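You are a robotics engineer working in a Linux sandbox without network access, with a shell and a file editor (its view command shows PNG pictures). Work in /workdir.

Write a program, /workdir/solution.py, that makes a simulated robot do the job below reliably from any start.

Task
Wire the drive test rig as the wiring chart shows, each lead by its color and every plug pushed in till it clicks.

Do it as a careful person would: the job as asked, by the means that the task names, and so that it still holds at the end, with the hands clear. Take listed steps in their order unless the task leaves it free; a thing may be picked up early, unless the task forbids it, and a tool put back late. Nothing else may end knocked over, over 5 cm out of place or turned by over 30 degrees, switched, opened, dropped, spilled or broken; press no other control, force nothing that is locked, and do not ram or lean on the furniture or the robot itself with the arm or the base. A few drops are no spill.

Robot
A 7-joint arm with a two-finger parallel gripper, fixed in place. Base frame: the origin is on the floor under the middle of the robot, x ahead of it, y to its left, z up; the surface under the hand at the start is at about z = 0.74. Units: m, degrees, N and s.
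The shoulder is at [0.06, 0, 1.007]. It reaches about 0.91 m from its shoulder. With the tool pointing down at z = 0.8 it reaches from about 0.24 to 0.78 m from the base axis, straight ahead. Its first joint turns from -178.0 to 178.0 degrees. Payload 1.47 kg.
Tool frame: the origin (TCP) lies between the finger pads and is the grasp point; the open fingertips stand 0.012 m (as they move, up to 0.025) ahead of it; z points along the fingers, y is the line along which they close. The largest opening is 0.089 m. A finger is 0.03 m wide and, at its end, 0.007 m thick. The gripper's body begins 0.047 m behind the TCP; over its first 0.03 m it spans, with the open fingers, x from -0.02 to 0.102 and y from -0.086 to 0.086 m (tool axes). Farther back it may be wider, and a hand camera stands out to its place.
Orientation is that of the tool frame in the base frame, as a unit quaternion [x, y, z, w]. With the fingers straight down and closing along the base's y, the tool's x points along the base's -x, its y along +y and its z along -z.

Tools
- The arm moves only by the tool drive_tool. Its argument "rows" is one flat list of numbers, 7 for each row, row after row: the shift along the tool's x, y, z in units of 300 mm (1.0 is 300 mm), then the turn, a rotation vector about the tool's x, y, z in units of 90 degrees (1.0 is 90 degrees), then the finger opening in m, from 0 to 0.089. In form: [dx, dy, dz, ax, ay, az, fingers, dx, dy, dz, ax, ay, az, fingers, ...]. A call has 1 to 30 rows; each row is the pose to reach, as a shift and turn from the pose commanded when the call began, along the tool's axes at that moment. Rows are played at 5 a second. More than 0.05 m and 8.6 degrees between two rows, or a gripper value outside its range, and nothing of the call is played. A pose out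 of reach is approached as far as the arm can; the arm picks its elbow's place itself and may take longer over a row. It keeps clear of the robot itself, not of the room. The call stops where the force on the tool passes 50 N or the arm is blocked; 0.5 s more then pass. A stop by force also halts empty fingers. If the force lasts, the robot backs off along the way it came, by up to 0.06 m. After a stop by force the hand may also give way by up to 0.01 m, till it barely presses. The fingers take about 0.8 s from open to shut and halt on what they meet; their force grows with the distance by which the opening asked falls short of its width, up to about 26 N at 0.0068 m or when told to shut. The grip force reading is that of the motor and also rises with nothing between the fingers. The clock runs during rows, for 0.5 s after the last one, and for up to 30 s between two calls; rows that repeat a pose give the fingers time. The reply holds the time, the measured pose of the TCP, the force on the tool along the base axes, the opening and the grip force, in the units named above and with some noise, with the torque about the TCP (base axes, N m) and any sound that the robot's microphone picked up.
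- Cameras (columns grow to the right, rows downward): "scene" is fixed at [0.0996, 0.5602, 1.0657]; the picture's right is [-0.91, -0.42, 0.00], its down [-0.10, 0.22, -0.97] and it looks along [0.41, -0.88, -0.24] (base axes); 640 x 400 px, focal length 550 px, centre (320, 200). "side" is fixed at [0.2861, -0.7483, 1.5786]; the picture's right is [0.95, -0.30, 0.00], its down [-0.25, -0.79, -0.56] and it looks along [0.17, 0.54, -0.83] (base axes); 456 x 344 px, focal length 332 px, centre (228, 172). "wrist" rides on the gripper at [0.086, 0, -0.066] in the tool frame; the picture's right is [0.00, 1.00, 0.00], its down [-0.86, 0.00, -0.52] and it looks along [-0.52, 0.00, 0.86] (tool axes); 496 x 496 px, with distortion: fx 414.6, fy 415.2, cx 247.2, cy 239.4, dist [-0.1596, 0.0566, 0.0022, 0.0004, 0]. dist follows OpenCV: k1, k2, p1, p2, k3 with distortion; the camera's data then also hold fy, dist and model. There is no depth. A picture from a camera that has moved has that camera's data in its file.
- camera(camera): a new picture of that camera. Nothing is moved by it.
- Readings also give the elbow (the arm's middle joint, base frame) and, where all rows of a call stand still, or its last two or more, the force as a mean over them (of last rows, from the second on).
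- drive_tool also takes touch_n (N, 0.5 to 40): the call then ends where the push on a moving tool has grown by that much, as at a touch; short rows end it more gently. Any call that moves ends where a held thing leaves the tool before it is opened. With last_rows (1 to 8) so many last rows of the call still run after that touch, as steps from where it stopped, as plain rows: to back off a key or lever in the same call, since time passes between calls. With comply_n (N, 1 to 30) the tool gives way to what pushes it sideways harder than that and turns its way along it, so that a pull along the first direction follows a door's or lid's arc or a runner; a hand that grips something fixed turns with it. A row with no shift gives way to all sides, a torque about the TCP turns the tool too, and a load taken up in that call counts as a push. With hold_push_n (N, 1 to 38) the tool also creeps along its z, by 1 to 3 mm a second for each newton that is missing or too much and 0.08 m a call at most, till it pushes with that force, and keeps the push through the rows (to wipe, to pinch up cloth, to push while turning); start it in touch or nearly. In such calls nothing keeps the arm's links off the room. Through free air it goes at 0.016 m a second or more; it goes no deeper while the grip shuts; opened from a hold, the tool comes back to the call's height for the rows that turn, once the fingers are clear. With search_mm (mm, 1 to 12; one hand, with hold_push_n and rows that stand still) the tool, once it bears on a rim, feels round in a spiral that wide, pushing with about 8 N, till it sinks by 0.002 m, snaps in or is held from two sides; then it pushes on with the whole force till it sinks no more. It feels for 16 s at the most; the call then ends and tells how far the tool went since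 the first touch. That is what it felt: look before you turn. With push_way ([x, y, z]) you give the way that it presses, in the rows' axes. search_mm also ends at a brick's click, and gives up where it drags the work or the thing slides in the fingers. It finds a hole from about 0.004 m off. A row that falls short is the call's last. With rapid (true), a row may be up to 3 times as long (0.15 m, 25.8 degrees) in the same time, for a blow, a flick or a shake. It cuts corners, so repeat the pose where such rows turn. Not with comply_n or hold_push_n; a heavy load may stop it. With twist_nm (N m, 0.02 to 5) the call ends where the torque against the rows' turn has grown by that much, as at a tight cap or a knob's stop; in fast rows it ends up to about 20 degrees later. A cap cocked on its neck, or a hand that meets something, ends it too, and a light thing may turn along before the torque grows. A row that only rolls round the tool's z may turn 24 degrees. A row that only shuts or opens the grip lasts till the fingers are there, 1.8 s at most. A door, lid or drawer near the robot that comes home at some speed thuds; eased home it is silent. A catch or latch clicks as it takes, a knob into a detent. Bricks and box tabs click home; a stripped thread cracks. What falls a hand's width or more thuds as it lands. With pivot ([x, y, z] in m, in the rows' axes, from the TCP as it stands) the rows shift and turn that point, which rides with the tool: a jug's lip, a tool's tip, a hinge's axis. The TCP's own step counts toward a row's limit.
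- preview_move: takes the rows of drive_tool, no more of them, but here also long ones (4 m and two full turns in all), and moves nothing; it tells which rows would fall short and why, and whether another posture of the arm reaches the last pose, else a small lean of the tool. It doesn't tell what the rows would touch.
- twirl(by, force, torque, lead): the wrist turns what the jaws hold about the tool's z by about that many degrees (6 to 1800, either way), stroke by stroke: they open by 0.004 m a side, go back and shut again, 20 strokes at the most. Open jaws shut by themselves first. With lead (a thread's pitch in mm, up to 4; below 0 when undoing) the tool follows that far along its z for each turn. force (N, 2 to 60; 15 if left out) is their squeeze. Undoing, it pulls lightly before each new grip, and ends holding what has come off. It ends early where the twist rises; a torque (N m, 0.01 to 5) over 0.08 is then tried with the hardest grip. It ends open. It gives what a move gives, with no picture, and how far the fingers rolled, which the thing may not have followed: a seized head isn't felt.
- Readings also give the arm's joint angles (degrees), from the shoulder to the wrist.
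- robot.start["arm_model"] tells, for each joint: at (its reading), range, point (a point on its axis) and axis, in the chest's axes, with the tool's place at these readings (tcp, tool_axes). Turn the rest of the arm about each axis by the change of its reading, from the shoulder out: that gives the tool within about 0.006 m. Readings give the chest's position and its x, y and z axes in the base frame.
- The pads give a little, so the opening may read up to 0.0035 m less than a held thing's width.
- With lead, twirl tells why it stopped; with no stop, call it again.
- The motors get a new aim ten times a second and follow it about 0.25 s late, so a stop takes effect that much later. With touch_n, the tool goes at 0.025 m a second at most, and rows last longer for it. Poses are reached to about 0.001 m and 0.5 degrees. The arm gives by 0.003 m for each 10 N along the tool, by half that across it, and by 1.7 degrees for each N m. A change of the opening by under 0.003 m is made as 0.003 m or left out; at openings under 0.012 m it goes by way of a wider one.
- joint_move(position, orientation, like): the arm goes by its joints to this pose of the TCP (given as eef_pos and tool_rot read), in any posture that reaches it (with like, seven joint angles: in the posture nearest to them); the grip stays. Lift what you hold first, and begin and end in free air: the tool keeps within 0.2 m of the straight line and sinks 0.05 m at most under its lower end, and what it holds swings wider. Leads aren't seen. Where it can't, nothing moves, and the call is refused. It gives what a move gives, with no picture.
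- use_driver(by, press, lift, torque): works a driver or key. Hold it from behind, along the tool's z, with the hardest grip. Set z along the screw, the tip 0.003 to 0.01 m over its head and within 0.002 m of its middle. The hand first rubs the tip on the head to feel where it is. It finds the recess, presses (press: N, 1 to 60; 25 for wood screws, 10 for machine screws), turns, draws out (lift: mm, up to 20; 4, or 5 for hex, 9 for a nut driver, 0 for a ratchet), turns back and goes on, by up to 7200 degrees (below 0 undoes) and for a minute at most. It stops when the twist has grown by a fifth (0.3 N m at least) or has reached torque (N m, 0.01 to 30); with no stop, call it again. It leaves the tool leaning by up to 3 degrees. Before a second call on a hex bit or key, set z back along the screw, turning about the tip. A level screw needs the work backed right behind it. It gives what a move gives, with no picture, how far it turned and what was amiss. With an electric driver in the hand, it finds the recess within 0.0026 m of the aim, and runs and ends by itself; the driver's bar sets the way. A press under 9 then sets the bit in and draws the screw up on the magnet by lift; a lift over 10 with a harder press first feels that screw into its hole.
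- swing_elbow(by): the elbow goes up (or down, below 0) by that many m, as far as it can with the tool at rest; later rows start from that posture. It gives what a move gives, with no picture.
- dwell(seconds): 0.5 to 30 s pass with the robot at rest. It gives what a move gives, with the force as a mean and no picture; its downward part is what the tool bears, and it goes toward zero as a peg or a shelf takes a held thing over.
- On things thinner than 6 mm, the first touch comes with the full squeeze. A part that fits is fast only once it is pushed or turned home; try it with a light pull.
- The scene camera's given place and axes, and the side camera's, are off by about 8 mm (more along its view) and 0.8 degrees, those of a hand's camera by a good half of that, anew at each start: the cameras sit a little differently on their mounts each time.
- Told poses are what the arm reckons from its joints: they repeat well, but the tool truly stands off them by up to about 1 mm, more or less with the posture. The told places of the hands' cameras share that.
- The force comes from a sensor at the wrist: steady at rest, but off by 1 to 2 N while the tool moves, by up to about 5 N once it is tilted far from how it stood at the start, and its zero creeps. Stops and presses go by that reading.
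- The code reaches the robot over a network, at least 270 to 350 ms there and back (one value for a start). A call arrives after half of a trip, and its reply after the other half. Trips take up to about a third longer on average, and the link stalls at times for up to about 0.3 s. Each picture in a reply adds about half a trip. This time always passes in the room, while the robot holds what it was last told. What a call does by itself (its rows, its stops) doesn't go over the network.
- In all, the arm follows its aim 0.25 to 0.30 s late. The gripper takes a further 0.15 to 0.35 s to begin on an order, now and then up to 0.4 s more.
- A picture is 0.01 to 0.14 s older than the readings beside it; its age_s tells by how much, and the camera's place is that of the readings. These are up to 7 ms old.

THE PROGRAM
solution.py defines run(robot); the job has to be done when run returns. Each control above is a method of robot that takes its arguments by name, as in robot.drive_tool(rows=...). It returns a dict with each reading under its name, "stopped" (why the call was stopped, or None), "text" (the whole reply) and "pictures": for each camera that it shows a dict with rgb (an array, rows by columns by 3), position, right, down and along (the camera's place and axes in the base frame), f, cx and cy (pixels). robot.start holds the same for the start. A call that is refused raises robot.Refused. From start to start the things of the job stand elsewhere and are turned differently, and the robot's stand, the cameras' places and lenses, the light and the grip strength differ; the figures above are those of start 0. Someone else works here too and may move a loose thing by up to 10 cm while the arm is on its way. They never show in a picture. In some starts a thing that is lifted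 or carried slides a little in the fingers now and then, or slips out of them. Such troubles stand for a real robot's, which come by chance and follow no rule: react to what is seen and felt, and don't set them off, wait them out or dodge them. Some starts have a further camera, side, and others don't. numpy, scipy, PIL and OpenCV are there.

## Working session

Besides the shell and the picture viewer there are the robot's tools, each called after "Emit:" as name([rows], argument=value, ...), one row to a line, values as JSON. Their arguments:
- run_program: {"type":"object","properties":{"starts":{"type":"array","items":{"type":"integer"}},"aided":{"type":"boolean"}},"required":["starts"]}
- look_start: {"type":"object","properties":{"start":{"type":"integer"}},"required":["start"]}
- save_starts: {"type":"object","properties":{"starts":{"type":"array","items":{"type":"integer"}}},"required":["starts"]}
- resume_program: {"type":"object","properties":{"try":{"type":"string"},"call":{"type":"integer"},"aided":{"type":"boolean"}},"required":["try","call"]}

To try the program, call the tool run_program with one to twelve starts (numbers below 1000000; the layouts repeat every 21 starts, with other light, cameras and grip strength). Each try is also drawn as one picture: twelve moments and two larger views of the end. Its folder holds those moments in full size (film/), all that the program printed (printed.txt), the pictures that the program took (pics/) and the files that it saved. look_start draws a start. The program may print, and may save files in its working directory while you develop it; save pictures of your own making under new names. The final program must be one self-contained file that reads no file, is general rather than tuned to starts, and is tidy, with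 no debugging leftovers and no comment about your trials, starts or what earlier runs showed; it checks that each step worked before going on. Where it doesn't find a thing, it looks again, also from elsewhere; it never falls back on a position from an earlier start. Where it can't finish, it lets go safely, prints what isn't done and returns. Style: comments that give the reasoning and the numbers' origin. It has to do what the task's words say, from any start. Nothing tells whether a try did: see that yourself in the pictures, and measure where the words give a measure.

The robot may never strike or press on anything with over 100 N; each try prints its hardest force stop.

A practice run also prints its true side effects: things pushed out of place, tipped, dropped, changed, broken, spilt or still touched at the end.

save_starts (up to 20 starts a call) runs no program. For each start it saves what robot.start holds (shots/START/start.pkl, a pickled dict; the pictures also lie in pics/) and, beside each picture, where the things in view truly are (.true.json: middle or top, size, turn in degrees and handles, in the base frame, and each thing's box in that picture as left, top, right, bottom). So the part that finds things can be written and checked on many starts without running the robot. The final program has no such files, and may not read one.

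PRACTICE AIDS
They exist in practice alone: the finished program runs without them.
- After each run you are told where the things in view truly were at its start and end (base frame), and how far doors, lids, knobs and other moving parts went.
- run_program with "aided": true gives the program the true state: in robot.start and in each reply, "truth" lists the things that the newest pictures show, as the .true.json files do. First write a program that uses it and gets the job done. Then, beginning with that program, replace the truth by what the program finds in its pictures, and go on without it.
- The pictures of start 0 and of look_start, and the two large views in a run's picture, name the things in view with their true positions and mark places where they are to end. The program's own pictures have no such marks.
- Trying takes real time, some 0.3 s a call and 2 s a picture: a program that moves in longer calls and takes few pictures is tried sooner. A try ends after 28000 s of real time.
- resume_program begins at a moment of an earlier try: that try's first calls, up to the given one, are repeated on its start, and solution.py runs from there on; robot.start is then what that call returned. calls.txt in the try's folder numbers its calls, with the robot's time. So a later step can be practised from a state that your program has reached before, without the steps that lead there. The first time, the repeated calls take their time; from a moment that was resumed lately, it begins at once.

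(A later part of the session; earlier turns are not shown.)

```bash
cd /workdir && cat src/6_leads.py
```

```text
# ---------------------------------------------------------------------------------------------
# Where the cables run
# ---------------------------------------------------------------------------------------------

LINK = 6 * MM       # a cable is kept as points this far apart, from its plug's boot on


def seated_at(socket):
    return Pose(socket_mouth(socket) - [BODY[0] / 2, 0, 0], np.eye(3))


def half_length(colour):
    """From a boot to the lead's middle; the leads are cut to suit the span they bridge."""
    left, right = CHART[colour]
    return (126 + 0.31 * (SOCKETS[right] - SOCKETS[left])) * MM


def sag(height, arc):
    """A cable's height along its length: its stiffness carries it 12 cm before it lies."""
    return CABLE / 2 + (height - CABLE / 2) * np.interp(arc / MM, [0, 20, 45, 95, 125],
                                                        [1, 0.92, 0.7, 0.25, 0])


def in_socket(sights, socket):
    """How clearly a plug of the right colour sits in a socket, from 0 to 1.

    The body's top and the cable's start both have to show, from every side that they are
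    seen from: a module or a plug lying below may pass for them in one picture.
    """
    top, stub = (seated_at(socket)(grid(xs * MM, np.arange(-4, 4.1) * MM, z))
                 for xs, z in [(np.arange(-10, 6, 2), BODY[2] / 2), (np.arange(-38, -20, 2), -MM)])
    return min((sight.view.sample(sight.colours[COLOUR_OF[socket]], part).max(1).mean()
                for sight, part in product(sights, (top, stub))
                if sight.view.sample(sight.unhidden, part).min() > 0.99), default=1)


def trace(sights, plug):
    """The points of a plug's cable up to the lead's middle.

    Many gently bent paths are grown side by side, and those that keep to the lead's colour
    survive.  Other colours count as neither, so a path runs on under a crossing cable.
    """
    images = [(sight.view, sight.shares[plug.colour] - 0.4 * sight.bench) for sight in sights
              if sight.view.shows(plug.pose.at)]
    bends = np.array([0, 4, -4, 10, -10, 18, -18, 28, -28])
    paths = plug.pose([[[-BODY[0] / 2 - BOOT, 0, 0]]])
    headings, scores = np.array([plug.pose.yaw + 180]), np.zeros(1)
    for arc in np.arange(LINK, half_length(plug.colour), LINK):
        parents = np.repeat(np.arange(len(paths)), len(bends))
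        headings = (headings[:, None] + bends).ravel()
        scores = (scores[:, None] - (bends / 30) ** 2).ravel()
        last = paths[parents, -1]
        ends = last + LINK * np.c_[np.cos(np.radians(headings)), np.sin(np.radians(headings)),
                                   0 * headings]
        ends[:, 2] = sag(plug.pose.at[2], arc)
        probes = np.stack([ends, (ends + last) / 2])
        scores += np.max([np.where(view.shows(probes), view.sample(image, probes), -0.4)
                          for view, image in images], axis=0).mean(0)
        ranked = np.argsort(-scores)
        states = np.c_[ends[ranked, :2] / (1.5 * MM), headings[ranked] / 8].round()
        kept = ranked[np.sort(np.unique(states, axis=0, return_index=True)[1])[:300]]
        paths = np.concatenate([paths[parents[kept]], ends[kept, None]], axis=1)
        headings, scores = headings[kept], scores[kept]
    return paths[0]


def strand(socket, middle=None):
    """A plug as it will sit in a socket, its cable curving toward the lead's middle.

    Unless told, the middle is where it comes to lie once both plugs are in.
    """
    colour, pose = COLOUR_OF[socket], seated_at(socket)
    length, boot = half_length(colour), pose([-BODY[0] / 2 - BOOT, 0, 0])
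    if middle is None:
        aside = np.mean([socket_mouth(name)[1] for name in CHART[colour]]) - boot[1]
        middle = boot + [-np.sqrt(length ** 2 - aside ** 2), aside, 0]
    chord = (middle - boot) * [1, 1, 0]
    chord *= 0.95 * length / np.linalg.norm(chord)
    controls = [boot, boot - [60 * MM, 0, 0], boot + chord * [1, 0.75, 0], boot + chord]
    t = np.linspace(0, 1, int(length / LINK) + 1)[:, None]
    cable = sum(weight * t ** i * (1 - t) ** (3 - i) * control
                for i, (weight, control) in enumerate(zip((1, 3, 3, 1), controls)))
    cable[:, 2] = sag(SOCKET_Z, t[:, 0] * length)
    return Plug(colour, pose, socket=socket, cable=cable)


# ---------------------------------------------------------------------------------------------
# Room for the fingers
# ---------------------------------------------------------------------------------------------

AJAR = 0.026        # 4.5 mm to each side of a plug, and clear of one in the next socket
NIP = 0.016         # 6 mm to each side of a cable
BLOCKED = 3.0       # hindrance at which the fingers do not go in

# Ways to hold a plug: the hand's lean, the fingertips' height over the bench, and a cost for
# the smaller hold.  Leaning keeps the hand off the rig; high tips stay over a lying cable.
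HOLD_COSTS = {(0, 2 * MM): 0.0, (0, 5 * MM): 0.1, (10, 2 * MM): 0.1, (10, 5 * MM): 0.25,
              (20, 2 * MM): 0.3, (30, 2 * MM): 1.0}

# Where the fingers may come down before they slide to a plug, in mm along its axes: on it,
# beside it and just high enough to pass over it, or astride its nose or its cable.
SLIDES = np.array([(0, 0, 0)] + [(0, y, 12.5) for y in (12, -12, 24, -24, 36, -36, 48, -48)]
                  + [(x, 0, 0) for x in (15, -15, 30, -30)]) * MM


@dataclass(frozen=True, eq=False)
class Grab:
    """A way for the fingers to a plug or its cable."""
    tool: Pose                  # where they shut
    opening: float
    slide: np.ndarray           # from there to where they come down
    cost: float
    hold: tuple = None          # of a plug, one of HOLD_COSTS
    drag: np.ndarray = None     # of a cable, once it is pinched

    @property
    def stops(self):
        landing = self.tool.shifted(*self.slide)
        return [landing, landing.shifted(*-self.slide[:2]), self.tool]


def backed(tool, height):
    """The tool drawn back along its fingers until the TCP is at least that high."""
    return tool.shifted(*tool.axes[:, 2] * max(0.0, height - tool.at[2]) / tool.axes[2, 2])


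def fingers_at(pose, ahead, lean, clearance):
    """The tool's pose with the pads' front corners `ahead` of a pose, astride its x axis, and
    their rear corners `clearance` over the bench."""
    front, rear = box((-15 * MM, 15 * MM), (0,), (fingertip(BODY[1]),)) @ hand_axes(0, lean).T
    at = pose.at + turn(pose.yaw) @ [ahead - front[0], 0, 0]
    return Pose(np.r_[at[:2], clearance - rear[2]], hand_axes(pose.yaw, lean))


def beside(plug, others, reach):
    """Whether one of the others' cables passes within reach of a plug's body."""
    return any((abs(plug.pose.inverse(other.cable)[:, :2]) < BODY[:2] / 2 + reach).all(1).any()
               for other in others)


def intrusion(points, opening):
    """How deep points of the tool frame lie in or between the pads, and in the whole hand.

    Each part counts from its lower end upward, as the hand comes in along its fingers.  The
    sizes, in mm, were measured in pictures of the scene camera.
    """
    x, y, z = np.moveaxis(points, -1, 0) / MM
    up, inner = fingertip(opening) / MM - z, opening / MM / 2
    linkage = np.interp(up, [38, 42, 52, 68], [inner + 13, inner + 17, inner + 19, 62])
    # Pads, their linkage, body and camera: middle along x, half depth, half width, lower end.
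    depths = [np.minimum(np.minimum(depth - abs(x - middle), width - abs(y)), up - foot) * MM
              for middle, depth, width, foot in [(0, 15.5, inner + 6.5, 0), (0, 8, linkage, 6),
                                                 (2.5, 25, 50, 66), (85, 18, 16, 78)]]
    return depths[0], np.maximum.reduce(depths)


class Clutter:
    """What stands, lies and hangs round a plug."""

    def __init__(self, plug, plugs, reach=0.08):
        ys = plug.pose.at[1] + np.arange(-reach - 0.02, reach + 0.02, 4 * MM)
        front = [(BOARD_EDGE, 12 * MM), (0, SOCKET_Z), (0, 0.06), (0, MODULE_TOP),
                 (20 * MM, MODULE_TOP + 20 * MM)]
        outline = np.vstack([box(np.linspace(-13, 13, 5), (-8.5, 0, 8.5), (6.5,)),
                             box((-22, -18, 18, 22), (-4, 4), (3,))]) * MM
        firm, cables, leverage = [box((x,), ys, (z,)) for x, z in front], [np.ones((1, 3))], [[1]]
        for other in plugs:
            if other is plug or not beside(plug, [other], reach):
                continue
            cable = other.cable + [0, 0, CABLE / 2]         # its upper side
            firm.append(other.pose(outline))
            if other.socket:
                # A light push on its first 12 mm is enough to lever a seated plug out.  And
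                # wired after the loose plug came to lie here, the cable runs over that.
                firm.append(cable[:3])
                over = (abs(plug.pose.inverse(cable)[:, :2]) < BODY[:2] / 2 + CABLE).all(1)
                cable[over, 2] = np.maximum(cable[over, 2], BODY[2] + CABLE)
            cables.append(cable)
            arcs = np.arange(1, len(cable) + 1) * LINK
            leverage.append(arcs if other.socket else np.ones(len(cable)))
        self.firm, self.cables = np.vstack(firm), np.vstack(cables)
        self.leverage = np.concatenate(leverage)

    def hindrance(self, tool, opening, ways, shutting):
        """The cost of each of some ways of the hand: shifts from a pose, by way and stage.

        Firm things must not be touched.  A cable may be pushed aside, the farther from a seated
        plug the better; but one that is between the fingers as they shut would be carried off.
        """
        firm, cables = tool.inverse(self.firm), tool.inverse(self.cables)
        firm = firm[np.linalg.norm(firm, axis=1) < 0.1 + np.linalg.norm(ways, axis=-1).max()]
        ahead = np.linalg.norm((ways[:, -1:] - ways)[..., :2], axis=-1, keepdims=True)
        shifts = (ways @ tool.axes)[:, :, None]
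        touch = intrusion(firm - shifts, opening)[1].max((1, 2), initial=-1)
        between, depths = intrusion(cables - shifts, opening)
        shoved = depths.clip(0) + ahead * (between > 0)
        costs = (2 * BLOCKED * ramp(touch, -4 * MM, MM) + 5 * ahead[:, 0, 0]
                 + 2 * (shoved / self.leverage).max((1, 2)) ** 2)
        if shutting:
            caught = np.maximum(between[:, 0], np.where(shoved[:, :-1].any(1), -1, between[:, -1]))
            high = cables[:, 2] < fingertip(opening)
            costs += 2 * (high * ramp(caught, -6 * MM, 3 * MM)).max(1)
        return costs

    def grab(self, tool, opening, height):
        """The least hindered way to a pose, over a thing of that height."""
        slides = SLIDES @ turn(tool.yaw).T
        slides[:, 2] = slides[:, 2].clip(0, height)
        left = np.r_[np.linspace(1, 0, 7), 0][:, None]      # the last stage is the dip
        costs = self.hindrance(tool, opening, slides[:, None] * np.c_[left, left, np.arange(8) < 7],
                               shutting=True)
        return Grab(tool, opening, slides[costs.argmin()], costs.min())

    def overhangs(self, point):
        """Whether a seated plug is in the way of lifting a point."""
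        above = self.firm[(self.firm[:, 2] > 0.03) & (self.firm[:, 0] < BOARD_EDGE)]
        return (np.linalg.norm((above - point)[:, :2], axis=1) < 8 * MM).any()


def plug_grabs(plug, plugs, holds=tuple(HOLD_COSTS)):
    """The ways to take a plug by its sides, the least hindered first.

    The pads stay 3 mm behind the body's front, so that it goes home before they meet the rig.
    """
    clutter, grabs = Clutter(plug, plugs), []
    trapped = BLOCKED * clutter.overhangs(plug.pose([BODY[0] / 2 + 4 * MM, 0, 0]))
    for hold in holds:
        lean, clearance = hold
        grab = clutter.grab(fingers_at(plug.pose, BODY[0] / 2 - 3 * MM, lean, clearance), AJAR,
                            BODY[2] + 1.5 * MM - clearance)
        grabs.append(replace(grab, cost=grab.cost + HOLD_COSTS[hold] + trapped, hold=hold))
    return sorted(grabs, key=lambda grab: grab.cost)


def hindrance(plug, plugs):
    """How much a plug is hindered, judged by an upright and a leaning hold."""
    return plug_grabs(plug, plugs, [(0, 5 * MM), (20, 2 * MM)])[0].cost


def tug_grabs(plug, plugs):
    """The ways to pinch a plug's cable and drag it back from the rig, the best first.

    They are judged by the room for the fingers, and by that for taking the plug afterward,
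    even if the springy lead should push it part of the way back.
    """
    others = [other for other in plugs if other is not plug]
    drags = box((-0.045, -0.07), np.arange(-0.06, 0.065, 0.015), (0,))
    after = [np.mean([hindrance(replace(plug, pose=plug.pose.shifted(*drag * share)), others)
                      for share in ([1, 1, 0], [0.5, 0.8, 0])]) for drag in drags]
    ways = drags[:, None] * np.linspace(0, 1, 10)[:, None] + [0, 0, 2 * MM]
    clutter, grabs = Clutter(plug, others, reach=0.2), []
    for link, lean in product(range(2, 19, 2), (0, 12)):
        along = plug.cable[link - 2] - plug.cable[link + 2]
        yaw = wrapped(2 * np.degrees(np.arctan2(along[1], along[0]))) / 2   # either way round
        tool = fingers_at(Pose(plug.cable[link], turn(yaw)), 15 * MM, lean, MM)
        grab = clutter.grab(tool, NIP, 2 * CABLE)
        costs = clutter.hindrance(tool, CABLE, ways, shutting=False) + after
        if grab.cost < BLOCKED:     # the nearer the pinch, the better the plug follows
            grabs += [replace(grab, cost=grab.cost + costs[i] + 0.03 * (link + lean), drag=drags[i])
                      for i in np.argsort(costs)[:3]]
    return sorted(grabs, key=lambda grab: grab.cost)


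# ---------------------------------------------------------------------------------------------
# The order of work
# ---------------------------------------------------------------------------------------------

IN_THE_WAY = 1.0        # harm to a loose plug at which it is laid aside beforehand


def harm(colour, plug, plugs):
    """What wiring a lead does to a loose plug of another: it may hang its cable over the plug,
    or drag it along with the part that sweeps over the bench."""
    strands = [strand(socket) for socket in CHART[colour]]
    if not beside(plug, strands + [end for end in plugs if end.colour == colour], 0.12):
        return 0.0
    hung = np.mean([hindrance(replace(plug, pose=plug.pose.shifted(y=y)), strands)
                    for y in (-6 * MM, 0, 6 * MM)]) - hindrance(plug, [])
    swept = np.vstack([end.cable[10:] for end in plugs if end.colour == colour]
                      + [end.cable[end.cable[:, 2] < BODY[2]] for end in strands])
    hull = cv2.convexHull(swept[:, :2].astype(np.float32))
    inside = cv2.pointPolygonTest(hull, tuple(plug.pose.at[:2].tolist()), True)
    gap = min(np.linalg.norm((end.cable - plug.pose.at)[:, :2], axis=1).min() for end in strands)
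    return max(0.0, hung) + 0.3 * ramp(gap, 0.05, 0.02) + ramp(inside, -15 * MM, 5 * MM)


def buried(plug, other, sights):
    """How badly another plug's cable lies on top of this plug or its cable, from 0 to 1.

    Near the plug, the upper cable would be lifted with it; near the middle it just slides off.
    """
    top = plug.pose(box(np.arange(12, -24, -6) * MM, (-5 * MM, 0, 5 * MM), (BODY[2] / 2,)))
    points = np.vstack([top, plug.cable])
    weights = np.r_[np.ones(len(top)), np.linspace(0.6, 0.1, len(plug.cable))]
    gaps = np.linalg.norm(points[:, None, :2] - other.cable[:, :2], axis=-1).min(1)
    upper = np.mean([sight.view.sample(sight.shares[other.colour] - sight.shares[plug.colour],
                                       points[None])[0] for sight in sights
                     if sight.view.shows(plug.pose.at)], axis=0)
    return (weights * (gaps < LINK) * ramp(upper, 0.1, 0.4)).max()


def plan_order(plugs, sights):
    """The order of the unfinished leads in which they get least into each other's way."""
    loose = [plug for plug in plugs if not plug.socket]
    colours = [colour for colour in CHART if any(plug.colour == colour for plug in loose)]
    costs = {pair: 0.0 for pair in permutations(colours, 2)}      # of one going before the other
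    for (first, later), plug in product(costs, loose):
        if plug.colour == later:        # at worst it has to be laid aside
            costs[first, later] += min(harm(first, plug, plugs), 1.4)
        elif plug.colour == first:
            ends = [end for end in plugs if end.colour == later]
            costs[first, later] += (hindrance(plug, ends) - hindrance(plug, [])
                                    + 3 * max(buried(plug, end, sights) for end in ends))
    note("costs", {f"{a[:3]}<{b[:3]}": round(float(c), 1) for (a, b), c in costs.items() if c > 0.15})
    return min(permutations(colours),
               key=lambda order: sum(costs[pair] for pair in combinations(order, 2)))


def free_spot(plug, plugs, before=()):
    """The best place nearby to lay a plug, clear also of the leads wired before it, and its harm."""
    others = [other for other in plugs if other is not plug]
    middle, best = plug.cable[-1], (np.inf, None, None)
    for x, aside in product((-0.07, -0.095, -0.12), np.arange(-0.11, 0.115, 0.01)):
        at = np.array([x, np.clip(plug.pose.at[1] + aside, -0.73, 0.05), BODY[2] / 2])
        heading = np.degrees(np.arctan2(*(at - middle)[1::-1]))
        spot = replace(plug, pose=lying_at(at, np.clip(heading / 2, -20, 20)))
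        slack = half_length(plug.colour) + BODY[0] / 2 + BOOT - np.linalg.norm(at - middle)
        effort = (3 * np.linalg.norm(at - plug.pose.at) + 5 * max(0, slack - 0.02)
                  + 0.5 * beside(spot, others, CABLE))
        for other in others:
            effort += 2 * ramp(np.linalg.norm(other.pose.at - at), 0.045, 0.03)
            if other.colour == plug.colour:     # the lead must not come to cross itself
                effort += (at - other.pose.at)[1] * (plug.pose.at - other.pose.at)[1] < 0
        if effort < best[0]:
            left = hindrance(spot, others) + sum(harm(first, spot, plugs) for first in before)
            best = min(best, (effort + left, spot, left), key=lambda entry: entry[0])
    return best[1:]
```

```bash
cd /workdir && cat src/7_job.py src/dev_tail.py
```

```text
# ---------------------------------------------------------------------------------------------
# The job
# ---------------------------------------------------------------------------------------------

CARRY_Z = 0.085         # TCP height at which fingertips and a held plug pass over seated plugs
TRAVEL_Z = 0.12         # and at which they pass over the modules
EASY = 1.2              # hindrance up to which a plug is taken without thought of a tug
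TRIES = 12              # steps spent on one lead before it is given up

# The hand's poses for the calibration, about a point on the row of sockets: mm, yaw and lean.
CLOSE_UPS = [((-30, 100, 120), 0, 20), ((-35, 20, 115), 25, 15), ((-25, 0, 115), 0, 0),
             ((-35, -20, 115), -25, 15), ((-60, 0, 110), 0, 35), ((-30, -100, 120), 0, 20)]


class NoRoom(Trouble):
    """A plug cannot be taken where it lies."""


def raised(pose, z=CARRY_Z):
    return pose.shifted(z=max(0.0, z - pose.at[2]))


def grip_of(tool, plug):
    """Where a plug sits in the tool's frame once the fingers have shut and squared it."""
    ahead = turn(tool.yaw)[:, 0]
    at = tool.at + ahead * ((plug.at - tool.at) @ ahead)
    return tool.inverse @ Pose(np.r_[at[:2], plug.at[2]], turn(tool.yaw))


class Job:
    def __init__(self, robot):
        self.robot = robot
        self.arm = Arm(robot)
        self.close_ups = []         # pictures of the sockets, and of plugs in the fingers' middle,
        self.centred = []           # for the calibration
        self.latched = set()        # sockets whose latch was heard to take
        self.plugs = []             # seated and loose, as last seen
        self.sights = []            # what they were seen in
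        self.held = None            # the plug in the fingers and its pose in the tool's frame
        self.grabbed = []           # where the fingers have gone down before
        self.tries = dict.fromkeys(CHART, 0)

    # -- Getting about --------------------------------------------------------------------------

    def rewind(self, winding, near, aside=0):
        """Take up a fresh posture of a winding, high over the bench and back from the rig.

        With the upper arm upright, the first and third joints are in line and a posture may
        come out twisted by half a turn.  So the hand leans back until the arm leans forward.
        """
        arm = self.arm
        at = np.array([-0.13, np.clip(near[1], -0.62, -0.05), 0.2])
        for lean in (0, -10, -20, -30, -40):
            pose = Pose(at, hand_axes(arm.bearing(at) + aside * winding, lean))
            joints = arm.kinematics.posture(arm.frame @ pose, winding)[0]
            if joints[1] > 20:
                break
        arm.move(raised(arm.aim, 0.17))
        arm.rewind(pose, joints)

    def travel(self, *stops, **options):
        """Take the empty hand through stops, from a fresh posture if this one would not do."""
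        if not self.arm.can_follow(stops):
            self.rewind(self.arm.winding, stops[-1].at, aside=20)
        self.arm.go(*stops, **options)

    def prepare(self, route):
        """Put the arm into a posture that follows a route; returns whether there is one."""
        arm = self.arm
        swings = {winding: arm.swing_for(route[::-1], winding) for winding in (1, -1)}
        note("swings", swings, arm.winding, arm.at_ease)
        if swings[arm.winding] < 40 and arm.at_ease and arm.can_follow(route):
            return True
        winding = min(swings, key=swings.get)
        for aside in (0, 25) if swings[winding] < 70 else ():
            self.rewind(winding, route[0].at, aside)
            if arm.can_follow(route):
                return True
        return False

    # -- Looking --------------------------------------------------------------------------------

    def overlook(self, point, height, slant):
        """A pose from which the hand camera sees a point from that height, `slant` off the tool.

        The hand heads for the rig as far as the wrist's present winding lets it with ease,
        and leans as far as it must to reach.
        """
        arm = self.arm
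        yaw = arm.winding * max(0.0, arm.winding * arm.bearing(point) + 15)
        # The camera sits 86 mm behind and 66 mm above the TCP.
        offset = [86 * MM - height * np.tan(np.radians(slant)), 0, height - 66 * MM]
        for lean in (-10, 0, 10, 20, 30):
            pose = Pose(point + turn(yaw, lean) @ offset, hand_axes(yaw, lean))
            if arm.swing_for([pose], arm.winding) < np.inf:
                break
        return pose

    def survey(self, between=False):
        """Pictures that cover the bench before the rig, each with the tool's pose.

        For a second look the hand goes between its usual places, and sees from farther back.
        """
        arm, shots = self.arm, []
        alongs = [0.06, -0.11, -0.33, -0.55, -0.72] if between else [0.0, -0.22, -0.44, -0.66]
        x, height, slant = (-0.1, 0.3, 35) if between else (-0.16, 0.36, 27)
        for y in alongs if arm.pose.at[1] > -0.33 else alongs[::-1]:
            try:
                self.travel(raised(arm.aim, TRAVEL_Z),
                            self.overlook(np.array([x, y, 0]), height, slant), opening=OPEN)
            except Trouble as trouble:
                note("SURVEY", trouble)     # wherever the hand stopped, the picture is true
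            shots.append((arm.picture(), arm.frame @ arm.pose))
        return shots

    def look_round(self):
        """Pictures to the left, ahead and to the right of where the hand stands."""
        arm, pictures = self.arm, []
        at = raised(arm.aim, BENCH_Z + 0.25).at
        for yaw in (35, 0, -35):
            arm.move(Pose(at, hand_axes(yaw, 10)))
            pictures.append(arm.picture())
        return pictures

    def find_rig(self):
        """Place the rig from afar, then from above, and then by its sockets from close by."""
        arm = self.arm
        rig = locate_rig(self.robot.start["pictures"].values()) or locate_rig(self.look_round())
        for attempt in range(3) if rig else ():
            arm.frame = rig
            rig = locate_rig([picture for picture, _ in self.survey(between=attempt == 1)])
            if not rig:
                rig = arm.frame
                continue
            arm.frame = rig
            # The station lies 18 degrees to the side that the wrist's winding serves.
            shoulder = rig.inverse(arm.kinematics.shoulder)
            station = np.array([0, np.clip(shoulder[1] + 0.32 * arm.winding * shoulder[0],
                                           -0.53, -0.13), 0])
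            self.rewind(arm.winding, station, aside=20)
            self.close_ups = []
            for at, yaw, lean in CLOSE_UPS:
                self.travel(Pose(station + np.array(at) * MM, hand_axes(yaw, lean)), rest=1)
                self.close_ups.append(arm.picture())
            arm.frame, arm.mount_error, agreeing = calibrate(
                self.close_ups, rig, np.zeros(6), [20 * MM, 8 * MM, 3 * MM])
            note("calibrated", arm.frame, arm.mount_error, agreeing)
            if agreeing.sum() >= 14:        # of the 22 to 26 sockets that the six pictures show
                return
            note("RECAL")
        raise Trouble("the rig was not found")

    def seen_plugs(self, colour):
        """The distinct loose plugs of a colour in the sights, the best matched first."""
        plugs = []
        for plug in sorted((plug for sight in self.sights for plug in find_plugs(sight, colour)),
                           key=lambda plug: -plug.match):
            if plug.match > 0.55 and all(np.linalg.norm(plug.pose.at - other.pose.at) > 14 * MM
                                         for other in plugs):
                plugs.append(plug)
        return plugs

    def take_stock(self):
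        """Survey the bench: which sockets hold their plugs, and where the other plugs lie."""
        arm, self.sights = self.arm, []
        for between in (False, True):
            self.sights += [Sight(View(picture, arm.frame, arm.mount_error),
                                  arm.frame.inverse @ tool, OPEN)
                            for picture, tool in self.survey(between)]
            note("evidence", {s: float(in_socket(self.sights, s)) for s in self.latched})
            for socket in [name for name in self.latched if in_socket(self.sights, name) < 0.4]:
                colour = COLOUR_OF[socket]
                note("DOUBT", socket, in_socket(self.sights, socket))
                if arm.pops or len(self.seen_plugs(colour)) > len(self.free_sockets(colour)):
                    note("OUT", socket, arm.pops)
                    self.latched.remove(socket)
                    del arm.pops[-1:]
            loose = [plug for colour in CHART if self.free_sockets(colour)
                     for plug in self.seen_plugs(colour)[:len(self.free_sockets(colour))]]
            if len(loose) + len(self.latched) == len(SOCKETS):
                break
            note("MISSING", between, [c for c in CHART if len(self.free_sockets(c)) > sum(p.colour == c for p in loose)])
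        seated = [Plug(COLOUR_OF[name], seated_at(name), socket=name) for name in self.latched]
        self.plugs = [replace(plug, cable=trace(self.sights, plug)) for plug in seated + loose]
        note("stock", self.plugs, len(self.sights), arm.frame, arm.mount_error)

    # -- Deciding -------------------------------------------------------------------------------

    def free_sockets(self, colour):
        return [socket for socket in CHART[colour] if socket not in self.latched]

    def loose(self, colour):
        return [plug for plug in self.plugs if plug.colour == colour and not plug.socket]

    def around(self, plug):
        return [other for other in self.plugs if other is not plug]

    def pair(self, colour):
        """Which plug of a lead goes next, and into which socket.

        The left one goes left, so that the lead does not cross itself.  That one goes first
        which is free, whose way is short and whose cable will not hang over the other.
        """
        plugs, sockets = self.loose(colour), self.free_sockets(colour)
        if len(plugs) < 2:
            return plugs[0], min(sockets, key=lambda name: abs(socket_mouth(name)
                                                               - plugs[0].pose.at)[1])
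        left = sum(plug.pose.axes[:, 1] for plug in plugs)
        plugs.sort(key=lambda plug: -plug.pose.at @ left)
        costs = [min(hindrance(plug, self.plugs), 2 * EASY)
                 + min(hindrance(mate, [strand(socket, plug.cable[-1])]), 2 * EASY)
                 + 4 * np.linalg.norm((socket_mouth(socket) - plug.pose.at)[:2])
                 for plug, mate, socket in zip(plugs, plugs[::-1], sockets)]
        note("pair", np.array(costs))
        return plugs[np.argmin(costs)], sockets[np.argmin(costs)]

    def in_the_way(self, order):
        """A plug that had better be laid aside before the first lead is wired, and where."""
        options = []
        for index, colour in enumerate(order[1:], 1):
            for plug in self.loose(colour) if self.tries[colour] < 3 else ():
                threat = harm(order[0], plug, self.plugs)
                if threat > IN_THE_WAY and hindrance(plug, self.plugs) < EASY and not any(
                        buried(plug, other, self.sights) > 0.5
                        for other in self.plugs if other.colour != colour):
                    spot, left = free_spot(plug, self.plugs, order[:index])
                    note("threat", plug, threat, spot, left)
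                    if left < threat - 0.3:
                        options.append((left, plug, spot.pose))
        return min(options, key=lambda option: option[0])[1:] if options else None

    def next_step(self):
        """Do the next thing that is to be done; returns whether there was any."""
        if self.arm.pops:
            self.press_home(self.arm.pops.pop())
            return True
        order = [colour for colour in plan_order(self.plugs, self.sights)
                 if self.tries[colour] < TRIES]
        if not order:
            return False
        note("order", order)
        begun = [colour for colour in order if len(self.free_sockets(colour)) == 1]
        aside = not begun and self.in_the_way(order)
        plug, goal = aside or self.pair((begun + order)[0])
        self.tries[plug.colour] += 1
        if aside:
            note("ASIDE", plug, goal)
            self.take(plug, goal)
            self.lay_down(goal)
            return True
        note("connect", goal, plug)
        try:
            self.take(plug, seated_at(goal))
        except NoRoom:
            self.tug(plug)
        else:
            self.plug_in(goal)
        return True

    # -- Handling a plug ------------------------------------------------------------------------

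    def untried(self, grabs):
        """The grabs by their cost, which rises with each earlier one like it."""
        costs = [grab.cost + sum((abs(grab.tool.step_to(tool)) < [5 * MM] * 3 + [7] * 3).all()
                                 for tool in self.grabbed) for grab in grabs]
        return [replace(grabs[i], cost=costs[i]) for i in np.argsort(costs)]

    def reach(self, grab):
        """Bring the fingers down to where they shut, the last of the way by touch."""
        arm, stops = self.arm, grab.stops
        self.grabbed.append(grab.tool)
        near = stops[0].at[2] + (0.04 if grab.cost > 0.15 else 0.015)
        arm.go(backed(stops[0], CARRY_Z), backed(stops[0], near), opening=grab.opening)
        if (not arm.move(*stops[-3 if grab.slide.any() else -1:], step=4 * MM, touch_n=3)
                and np.linalg.norm(arm.pose.at - grab.tool.at) > 4 * MM):
            raise Trouble("something lay in the fingers' way")

    def take(self, plug, goal):
        """Have a close look at a plug and take it, in a posture that brings it to a goal."""
        arm, others = self.arm, self.around(plug)
        # Once tugs have not helped, a tighter place is tried, too.
        limit = min(BLOCKED, EASY + 0.3 * max(0, self.tries[plug.colour] - 3))
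        for grab in self.untried(plug_grabs(plug, others)):
            end = goal @ grip_of(grab.tool, plug.pose).inverse
            if grab.cost <= limit and self.prepare([
                    backed(grab.tool, TRAVEL_Z), grab.tool, backed(grab.tool, CARRY_Z),
                    raised(end.shifted(x=-0.04)), end.shifted(x=0.005)]):
                break
        else:
            raise NoRoom("there was no room for the fingers")
        arm.go(backed(grab.tool, TRAVEL_Z), backed(grab.tool, CARRY_Z), opening=AJAR)
        sight = arm.sight()
        seen = match_plug(sight, plug.colour, plug.pose.at)
        if seen.match < 0.4 or abs(wrapped(seen.pose.yaw - plug.pose.yaw)) > 25:
            note("GONE", seen)
            raise Trouble("the plug was no longer where it had been seen")
        seen, fit = fit_plug([sight], seen, [2 * MM, 2 * MM, 1 * MM, 2, 3, 6])
        planned = grab.cost
        grab = plug_grabs(seen, others, [grab.hold])[0]
        note("take", seen, fit, plug.pose.step_to(seen.pose), grab.hold, planned, grab.cost, grab.slide / MM)
        if grab.cost > min(BLOCKED, limit + 1):
            raise NoRoom("there was no room for the fingers")
        self.reach(grab)
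        tool = arm.pose
        arm.grip(0.0)
        if not -1.5 * MM < arm.gap - BODY[1] < 0.6 * MM:
            raise Trouble(f"the fingers shut to {arm.gap / MM:.1f} mm, not on the plug's sides")
        self.held = plug, grip_of(tool, seen.pose)

    def tug(self, plug):
        """Pinch a plug's cable and drag the plug to where it can be taken."""
        arm = self.arm
        for grab in self.untried(tug_grabs(plug, self.plugs))[:12]:
            if self.prepare([backed(grab.tool, TRAVEL_Z), grab.tool, grab.tool.shifted(*grab.drag)]):
                break
        else:
            raise Trouble("there was no room to pinch the cable")
        note("TUG", plug, grab.tool, grab.cost, grab.slide / MM, grab.drag / MM)
        arm.go(backed(grab.tool, TRAVEL_Z), opening=NIP)
        self.reach(grab)
        arm.grip(0.0)
        lifted = arm.aim.shifted(z=2 * MM)
        # A seated plug bears twice the pull at which this stops.
        ok = arm.move(lifted, lifted.shifted(*grab.drag), step=6 * MM, touch_n=3)
        note("tugged", ok, arm.gap)
        self.release(NIP)

    def carry(self, goal):
        """Bring the held plug to a pose, over everything else and minding the cable's pull."""
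        arm = self.arm
        tool = goal @ self.held[1].inverse
        if not arm.move(backed(arm.aim, CARRY_Z), raised(tool), tool, step=0.01, touch_n=5):
            raise Trouble("the plug slipped out" if arm.gap < 10 * MM else "the way was blocked")

    def lay_down(self, spot):
        arm = self.arm
        self.carry(spot.shifted(z=0.012))
        arm.move(arm.aim.shifted(z=-0.012), step=4 * MM, touch_n=2)
        self.release()

    def release(self, opening=AJAR):
        """Open, and draw the fingers out the way they came, a little away from the rig."""
        arm = self.arm
        arm.grip(opening)
        self.held = None
        arm.move(backed(arm.aim, CARRY_Z).shifted(x=-3 * MM), step=0.015)

    def recalibrate(self):
        """Refine the calibration by a picture of the held plug before the sockets."""
        arm, (plug, grip) = self.arm, self.held
        sight = arm.sight()
        seen, fit = fit_plug([sight], Plug(plug.colour, arm.pose @ grip),
                             [3 * MM, 1 * MM, 3 * MM, 0, 6, 0], held=True)
        note("held", seen, fit, grip.step_to(arm.pose.inverse @ seen.pose), arm.pose, grip)
        middle = (arm.frame @ arm.pose)(arm.pose.inverse(seen.pose.at) * [1, 0, 1])
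        self.centred.append((sight.view.picture, middle, sight.view.project(seen.pose.at)[0]))
        self.close_ups.append(sight.view.picture)
        arm.frame, arm.mount_error, _ = calibrate(self.close_ups, arm.frame, arm.mount_error,
                                                  [5 * MM], self.centred)

    def plug_in(self, socket):
        """Push the held plug into a socket until its latch is heard."""
        arm, (plug, grip) = self.arm, self.held
        before = seated_at(socket).shifted(x=-KINDS[plug.colour].nose[0] * MM - 5 * MM)
        self.carry(before.shifted(x=-0.02))
        arm.go(arm.aim, rest=1)
        self.recalibrate()
        tool = before @ grip.inverse
        for search_mm in (4, 7):
            arm.go(tool, step=0.01, rest=1)
            took = arm.push(search_mm)
            note("push", took, ((arm.pose @ grip).at - seated_at(socket).at) / MM, arm.pose, arm.reply.get("the tool went since the first touch"))
            if took:
                self.latched.add(socket)
                self.release()
                return
            note("BLOCKED", socket, search_mm, ((arm.pose @ grip).at - seated_at(socket).at) / MM, arm.gap)
            arm.move(arm.aim.shifted(x=min(0.0, tool.at[0] - arm.aim.at[0])), step=3 * MM)
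        raise Trouble("the plug did not go in")

    def press_home(self, point):
        """Press the seated plugs, the nearest to a point first, until one latches anew."""
        arm = self.arm
        for socket in sorted(self.latched, key=lambda name: abs(socket_mouth(name) - point)[1]):
            for lean in (0, 10, 20, 30):
                # It may stand out by its nose's length, so the pads keep well back.
                tool = fingers_at(seated_at(socket), 3 * MM, lean, SOCKET_Z - 5 * MM)
                if self.prepare([backed(tool, TRAVEL_Z), tool]):
                    break
            else:
                continue
            arm.go(backed(tool, TRAVEL_Z), opening=AJAR)
            self.reach(Grab(tool, AJAR, np.zeros(3), cost=1))
            arm.grip(0.0)
            took = arm.push(search_mm=1)
            note("PRESS", socket, took, arm.gap, (arm.pose.at - tool.at) / MM)
            self.release()
            if took:
                return

    def let_go(self):
        """Lay down whatever is in the fingers, and lift the hand clear."""
        arm = self.arm
        if self.held and arm.gap > 10 * MM:
            plug, grip = self.held
            spot = free_spot(replace(plug, pose=arm.pose @ grip), self.around(plug))[0]
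            try:
                self.lay_down(spot.pose)
                return
            except Trouble:     # then straight down, clear of the seated plugs
                back = arm.aim.shifted(x=min(0.0, -0.07 - arm.aim.at[0]))
                arm.move(back, back.shifted(z=BODY[2] / 2 - (back @ grip).at[2]), step=5 * MM,
                         touch_n=3)
        self.release(AJAR if arm.gap > 10 * MM else NIP)

    def do(self):
        self.find_rig()
        for _ in range(70):     # 14 plugs, and room for setbacks
            try:
                self.take_stock()
                if not self.next_step():
                    break
            except Trouble as trouble:
                note("TROUBLE", trouble)
                self.let_go()


def run(robot):
    job = Job(robot)
    job.do()
    print("not seated:", set(SOCKETS) - job.latched)


# ---- development only
import pickle as _pickle, time as _time, traceback as _tb
np.set_printoptions(precision=4, suppress=True, linewidth=200)
_log, _lines, _loud, _taps = [], [], [], []
def _show(x):
    if isinstance(x, Pose): return '<%s y%.1f p%.1f r%.1f>' % ((x.at * 1000).round(1), x.yaw, np.degrees(np.arcsin(x.axes[2, 0])), np.degrees(np.arcsin(x.axes[2, 1])))
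    if isinstance(x, Plug): return '%s%s%.2f' % (x.colour, _show(x.pose), x.match)
    if isinstance(x, (list, tuple)): return '[' + ', '.join(map(_show, x)) + ']'
    if isinstance(x, dict): return '{' + ', '.join(f'{k}: {_show(v)}' for k, v in x.items()) + '}'
    if isinstance(x, float): return '%.3f' % x
    if isinstance(x, np.ndarray): return str(x.round(4 if abs(x).max() < 0.1 or x.size == 6 else 2))
    return str(x)
def _plain(x):
    if isinstance(x, Pose): return ('Pose', x.at, x.axes)
    if isinstance(x, Plug): return ('Plug', x.colour, _plain(x.pose), x.match, x.socket, x.cable)
    if isinstance(x, (list, tuple)): return [_plain(v) for v in x]
    if isinstance(x, dict): return {k: _plain(v) for k, v in x.items()}
    if isinstance(x, Exception): return str(x)
    return x if isinstance(x, (str, int, float, np.ndarray, np.generic, type(None))) else None
def note(*a):
    _log.append(('note', a[0], _plain(a[1:]))); _lines.append(' '.join(map(_show, a)))
    if a[0].isupper(): _loud.append('#%d ' % _taps[0].n + _lines[-1][:170])
class _Tap:
    def __init__(s, robot):
        s._r = robot; s.start = robot.start; s.Refused = robot.Refused; s.n = 0
    def __getattr__(s, name):
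        f = getattr(s._r, name)
        def call(**kw):
            try: r = f(**kw)
            except s.Refused as e:
                _log.append((name, kw, str(e))); note('REFUSED', name, e); raise
            s.n += 1
            if s.n > 1500: raise RuntimeError('too many calls')
            if 'pop' in str(r.get('heard')): note('POP')
            q = dict(r); q['n'] = s.n
            if r.get('pictures'):
                q['pictures'] = {c: {**p, 'rgb': cv2.imencode('.png', p['rgb'])[1]} for c, p in r['pictures'].items()}
            _log.append((name, kw, q))
            if 'eef_pos' in r:
                extra = {k: v for k, v in r.items() if k not in ('mean force','stopped','text','time_s','eef_pos','tool_rot','ft_force','ft_torque','finger_gap','grasp_force','joint angles','elbow',"joints allow a turn about the tool's z of",'chest position','chest axes','truth','pictures') and not k.startswith('stopped')}
                _lines.append('      #%d %s t=%s p=%s F=%s gap=%s q=%s %s %s' % (s.n, name[:5], r['time_s'], r['eef_pos'], r.get('mean force', r['ft_force']), r['finger_gap'], [round(x) for x in r['joint angles']], (r['stopped'] or '')[:90], extra or ''))
            else: _lines.append('      #%d %s %s' % (s.n, name, r['text'][:200] if name != 'camera' else ''))
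            return r
        return call
_run = run
def run(robot):
    tap = _Tap(robot); _taps.append(tap); t = _time.time()
    try: _run(tap)
    except Exception: note('CRASH'); print(_tb.format_exc()); _lines.append(_tb.format_exc())
    finally:
        _pickle.dump((robot.start, _log), open('log.pkl', 'wb')); open('log.txt', 'w').write('\n'.join(_lines) + '\n')
        open('loud.txt', 'w').write('\n'.join(_loud) + '\n')
        print('wall %.0f cpu %.0f calls %d' % (_time.time() - t, _time.process_time(), tap.n))
```

```bash
cd /workdir && cat lib.py st.py t_end.py t_grab.py t_seq.py; ls runs; grep -n "def push" -A45 src_v2/7_job.py; grep -n "def plug_in" -A50 src_v2/7_job.py; grep -n "def force" -B2 -A8 src_v2/5_arm.py; nproc
```

```text
import numpy as np,re,pickle,json,glob
for f in ('1_head','2_view','3_rig','4_plugs','5_arm','6_leads','7_job'):
    exec(compile(open(f'/workdir/src/{f}.py').read(),f'/workdir/src/{f}.py','exec'))
from logs import load,pics
from mont import mont
np.set_printoptions(precision=3,suppress=True,linewidth=170)
def cal008(s):
    t=open(f'runs/008_start{s}/printed.txt').read()
    l=[x for x in t.split('\n') if x.startswith('fine')][0]
    n=[float(x) for x in re.findall(r'-?\d+\.?\d*(?:e-?\d+)?',l)]
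    return Pose(np.array(n[:3]),turn(n[3])),np.array(n[4:10])
def tool_of(state,rig):
    return rig.inverse @ Pose(np.array(state['eef_pos'],float),Rotation.from_quat(state['tool_rot']).as_matrix())
def sight_of(p,rig,me):
    return Sight(View(p,rig,me),tool_of(p['state'],rig),p['state']['finger_gap'])
PAL=dict(red=(255,0,0),orange=(255,140,0),yellow=(255,255,0),green=(0,200,0),blue=(0,0,255),white=(255,255,255),black=(0,0,0))
def classes(s):
    im=s.bench[...,None]*np.array([128,128,128.]); tot=s.bench.copy()
    for c,v in s.shares.items(): im+=v[...,None]*np.array(PAL[c]); tot+=v
    im+=np.clip(1-tot,0,1)[...,None]*np.array([120,0,120])
    return np.clip(im,0,255).astype(np.uint8)
def draw(im,view,plug,k=1,col=(0,255,255)):
    for sh in plug.shapes()[:3]:
        h=cv2.convexHull(((view.project(sh)+0.5)*k-0.5).astype(np.float32))
        cv2.polylines(im,[np.rint(h*16).astype(np.int32)],True,col,1,cv2.LINE_AA,4)
    u=view.project(plug.pose.at)*k
    cv2.putText(im,'%.2f'%plug.match,(int(u[0])+8,int(u[1])),0,0.45,(255,0,255),1)
def true_plugs(truth,rig):
    out=[]
    for t in truth or []:
        if t['name'].endswith('plug'):
            c=t['name'].split()[0]; yaw=t['yaw']+90-rig.yaw
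            out.append((c,rig.inverse(t['centre'])+turn(yaw)@[{'blue':-1.5,'black':0,'orange':0}.get(c,0.5)*MM,0,0],yaw))
    return out
def unplain(x):
    if isinstance(x,tuple) and x and x[0]=='Pose': return Pose(x[1],x[2])
    if isinstance(x,tuple) and x and x[0]=='Plug': return Plug(x[1],unplain(x[2]),*x[3:])
    if isinstance(x,list): return [unplain(v) for v in x]
    if isinstance(x,dict): return {k:unplain(v) for k,v in x.items()}
    return x
def notes(d,key):
    return [unplain(r) for n,k,r in load(d)[1] if n=='note' and k==key]
_cal={}
def calib(d):
    if d not in _cal: _cal[d]=notes(d,'calibrated')[-1][:2]
    return _cal[d]
def mosaic(P,rig,me,z=0.006):
    pts=grid(np.arange(0.05,-0.38,-MM),np.arange(0.13,-0.8,-MM),z)
    best=np.full(pts.shape[:2],9.); im=np.zeros(pts.shape[:2]+(3,),np.uint8)
    for p in P:
        s=sight_of(p,rig,me); v=s.view
        d=np.linalg.norm(pts-v.pose.at,axis=-1)+5*(v.sample(s.unhidden,pts)<0.99)+20*~v.shows(pts)
        k=d<best; im[k]=v.sample(v.rgb,pts)[k]; best[k]=d[k]
    for x in (0,100,200,300): cv2.line(im,(0,50+x),(12,50+x),(255,0,255))
    for n,s in SOCKETS.items(): cv2.circle(im,(int(130+s),50),4,PAL[COLOUR_OF[n]],-1)
    return im
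def px(p): 
    p=np.asarray(p)/MM; return np.stack([130-p[...,1],50-p[...,0]],-1)
def poly(im,pts,col=(255,0,255),w=1):
    cv2.polylines(im,[np.rint(px(pts)*16).astype(np.int32)],False,col,w,cv2.LINE_AA,4)
def layout(s):
    d=glob.glob(f'runs/01[01]_start{s}')[0]
    P=pics(d); rig,me=calib(d)
    return P,rig,me,[sight_of(p,rig,me) for p in P[-4:]]
def note(*a): print(*a) if VERBOSE else None
VERBOSE=False
def layout_plugs(s):
    import os
    P,rig,me,sights=layout(s); f=f'v/plugs{s}.pkl'
    if not os.path.exists(f):
        out=[]
        for c in CHART:
            found=[]
            for plug in sorted((p for sg in sights for p in find_plugs(sg,c)),key=lambda p:-p.match):
                if all(np.linalg.norm(plug.pose.at-o.pose.at)>14*MM for o in found): found.append(plug)
            out+=[(c,p.pose.at,p.pose.axes,p.match,trace(sights,p)) for p in found[:2]]
        pickle.dump(out,open(f,'wb'))
    return P,rig,me,sights,[Plug(c,Pose(a,x),m,None,t) for c,a,x,m,t in pickle.load(open(f,'rb'))]
def stocks(d):
    """[(call, four pictures, plugs, notes that follow)]"""
    start,log=load(d); out=[]; st=start; P=[]; n=0
    for name,kw,r in log:
        if name=='note':
            if kw=='stock': out.append(dict(call=n,pics=P[-(r[1] if len(r)>1 else 4):],plugs=unplain(r)[0],notes=[],cal=unplain(r)[2:4] or calib(d)))
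            elif out: out[-1]['notes'].append((kw,unplain(r)))
            continue
        if isinstance(r,dict):
            n=r['n']
            if 'eef_pos' in r: st=r
            if name=='camera':
                p=r['pictures'][kw['camera']]; p['call']=n; p['state']=st; P.append(p)
    return out
import sys,glob,re
for d in sorted(sum([glob.glob(f'runs/{a}*') for a in sys.argv[1:]],[]),key=lambda d:(d[:8],int(d.split('start')[1].split('_')[0]))):
    try: L=[l for l in open(d+'/loud.txt').read().split('\n') if l]
    except FileNotFoundError: L=['no log']
    print('==',d,open(d+'/printed.txt').read().strip().replace('\n',' | ')[-300:])
    for l in L[:14]: print('   ',re.sub(r' +',' ',re.sub(r' p-?[\d.]+ r-?[\d.]+','',l))[:120])
    if len(L)>14: print('    ...',len(L))
# usage: t_end.py run start... : last survey of each
from lib import *
import sys
ims=[]
for s in sys.argv[2:]:
    d=glob.glob(f'runs/{sys.argv[1]}_start{s}')[0]; rig,me=calib(d); x=stocks(d)[-1]
    im=mosaic(x['pics'],rig,me,0.01)
    for p in x['plugs']:
        if not p.socket: poly(im,p.pose(box((-.013,.013),(-.0085,.0085),(0,))[[0,1,3,2,0]]),(255,0,255)); print(s,p.colour,(p.pose.at/MM).round(),round(p.pose.yaw))
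    cv2.putText(im,f"{s} #{x['call']}",(3,340),0,0.6,(255,255,0),1); ims.append(im[20:360,40:900])
ims+=[0*ims[0]]*(len(ims)%2)
cv2.imwrite('v/a.png',np.vstack([np.hstack(ims[i:i+2]) for i in range(0,len(ims),2)])[...,::-1])
# evaluates grabs on the stocks before 'no room' troubles
from lib import *
import sys,time
ims=[]
for d in sorted(glob.glob('runs/012*')):
    rig,me=calib(d); seen=[]
    for x in stocks(d):
        ks=[k for k,v in x['notes']]
        if 'connect' not in ks or 'TROUBLE' not in ks: continue
        tr=[v for k,v in x['notes'] if k=='TROUBLE'][0][0]
        if 'room' not in tr and 'way' not in tr: continue
        c=[v for k,v in x['notes'] if k=='connect'][0]
        if c[0] in seen: continue
        seen.append(c[0]); plug=min(x['plugs'],key=lambda p:np.linalg.norm(p.pose.at-c[1].pose.at))
        t=time.time(); G=plug_grabs(plug,x['plugs']); t1=time.time(); T=tug_grabs(plug,x['plugs']); t2=time.time()
        print(d[5:],x['call'],c[0],(plug.pose.at[:2]/MM).round(),round(plug.pose.yaw),[(g.hold[0],round(g.hold[1]/MM),round(float(g.cost),1)) for g in G[:3]],(G[0].slide/MM).round(),'tug',[(round(float(g.cost),1),(g.drag[:2]/MM).round().tolist()) for g in T[:1]],'%.3f %.2f'%(t1-t,t2-t1))
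        im=mosaic(x['pics'],rig,me,0.015)
        for g,col in ((G[0],(255,0,255)),(T[0],(0,255,255))):
            tip=fingertip(g.opening)
            for sd in (1,-1): poly(im,g.tool(box((-.015,.015),(sd*g.opening/2,sd*(g.opening/2+.0065)),(tip,))[[0,1,3,2,0]]),col)
            p0=g.tool([0,0,tip]); poly(im,np.array([p0+g.slide,p0]+([p0+g.drag] if g.drag is not None else [])),col)
        l=int(np.clip(130-plug.pose.at[1]/MM-130,0,im.shape[1]-260)); im=im[20:270,l:l+260].copy()
        cv2.putText(im,f"{d[14:]} {G[0].cost:.1f} {T[0].cost:.1f}",(3,240),0,0.5,(255,255,0),1); ims.append(cv2.resize(im,None,fx=1.5,fy=1.5))
ims+=[0*ims[0]]*(-len(ims)%4)
cv2.imwrite('v/a.png',np.vstack([np.hstack(ims[i:i+4]) for i in range(0,len(ims),4)])[...,::-1])
# usage: t_seq.py run:start:call_from:call_to:s_centre ...   (one row each)
from lib import *
import sys
rows=[];N=6
for a in sys.argv[1:]:
    run,s,c0,c1,sc=a.split(':'); d=f'runs/{run}_start{s}'; rig,me=calib(d); sc=int(sc)
    S=[x for x in stocks(d) if int(c0)<=x['call']<=int(c1)][:N]; row=[]
    for x in S:
        im=mosaic(x['pics'],rig,me,0.01)
        for p in x['plugs']:
            if not p.socket: poly(im,p.pose(box((-.013,.013),(-.0085,.0085),(0,))[[0,1,3,2,0]]),(255,0,255))
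        l=int(np.clip(130+sc-160,0,im.shape[1]-320)); im=im[20:340,l:l+320].copy()
        act=[(k,v) for k,v in x['notes'] if k.split()[0] in('connect','ASIDE','TUG')]
        cv2.putText(im,f"{s} #{x['call']} "+(' '.join([act[0][0][:3],act[0][1][0] if isinstance(act[0][1][0],str) else act[0][1][0].colour]) if act else ''),(3,312),0,0.45,(255,255,0),1)
        row.append(im)
    rows.append(row)
W=max(map(len,rows))
cv2.imwrite('v/a.png',np.vstack([np.hstack(r+[0*r[0]]*(W-len(r))) for r in rows])[...,::-1])
003_start0
004_start0
005_start0
006_start0
007_start0
008_start11
008_start12
008_start19
008_start4
008_start5
008_start8
009_start0
009_start4
009_start5
009_start8
010_start1
010_start10
010_start13
010_start14
010_start15
010_start16
010_start17
010_start2
010_start3
010_start6
010_start7
010_start9
011_start0
011_start11
011_start12
011_start18
011_start19
011_start20
011_start4
011_start5
011_start8
012_start0
012_start1
012_start12
012_start3
012_start4
012_start5
012_start8
012_start9
013_start0
014_start9
015_start9
016_start0
016_start12
016_start5
016_start9
259:    def push(self, seat, nose):
260-        """Push in short stages until the latch snaps; returns whether it did."""
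261-        arm = self.arm
262-        arm.go(seat.shifted(x=-nose - 5 * MM), step=0.01, rest=2)
263-        idle, sounds = arm.force, len(arm.sounds)
264-        for depth in np.arange(-nose + 2 * MM, 0.015, 2.5 * MM):
265-            if not arm.move(seat.shifted(x=depth), step=1.5 * MM, rest=2):
266-                break
267-            push, short = (idle - arm.force)[0], (seat.at - arm.pose.at)[0]
268-            note("push", round(depth / MM, 1), (seat.at - arm.pose.at) / MM, idle - arm.force, arm.reply.get("heard"))
269-            if any("snap" in sound or "click" in sound for sound in arm.sounds[sounds:]):
270-                arm.move(seat.shifted(x=-short), step=1.5 * MM)     # ease off before letting go
271-                return True
272-            if push > (12 if short > nose - 2.5 * MM else 30):
273-                break
274-        arm.move(seat.shifted(x=-nose - 5 * MM), step=3 * MM)
275-        return False
276-
277-    def connect(self, plug, socket):
278-        arm, home = self.arm, seated_at(socket)
279-        note("connect", socket, plug)
280-        self.take(plug, home)
281-        nose = KINDS[plug.colour].nose[0] * MM
282-        self.carry(home.shifted(x=-nose - 0.025))
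283-        arm.go(arm.aim, rest=1)
284-        grip = self.held[1]
285-        seen, sight = self.sight_held()
286-        mouth = find_socket(sight.view, socket, 4 * MM)
287-        note("mouth", None if mouth is None else (mouth - socket_mouth(socket)) / MM)
288-        aside = 0.0 if mouth is None else np.clip(mouth[1] - (arm.pose @ seen).at[1] - (home.at[1] - (arm.pose @ grip).at[1]), -2 * MM, 2 * MM)
289-        if np.linalg.norm((seen.at - grip.at)[[0, 2]]) > 2.5 * MM:
290-            note("SLID", grip.step_to(seen))
291-            grip = Pose(seen.at * [1, 0, 1], seen.axes)
292-        seat = (home @ grip.inverse).shifted(y=aside)
293-        for y, z in [(0, 0), (0, 2.5), (0, -2.5), (0, 5), (0, -5), (2, 0), (-2, 0)]:
294-            if self.push(seat.shifted(y=y * MM, z=z * MM), nose):
295-                self.latched.add(socket)
296-                self.release()
297-                return
298-            note("BLOCKED", socket, y, z)
299-        raise Trouble("the plug did not go in")
300-
301-    def let_go(self):
302-        """Lay down whatever is in the fingers, and lift the hand clear."""
303-        arm = self.arm
304-        if self.held and arm.gap > 10 * MM:
92-
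93-    @property
94:    def force(self):
95-        return np.array(self.reply.get("mean force", self.reply["ft_force"])) @ self.frame.axes
96-
97-    @property
98-    def gap(self):
99-        return self.reply["finger_gap"]
100-
101-    @property
102-    def winding(self):
2
```

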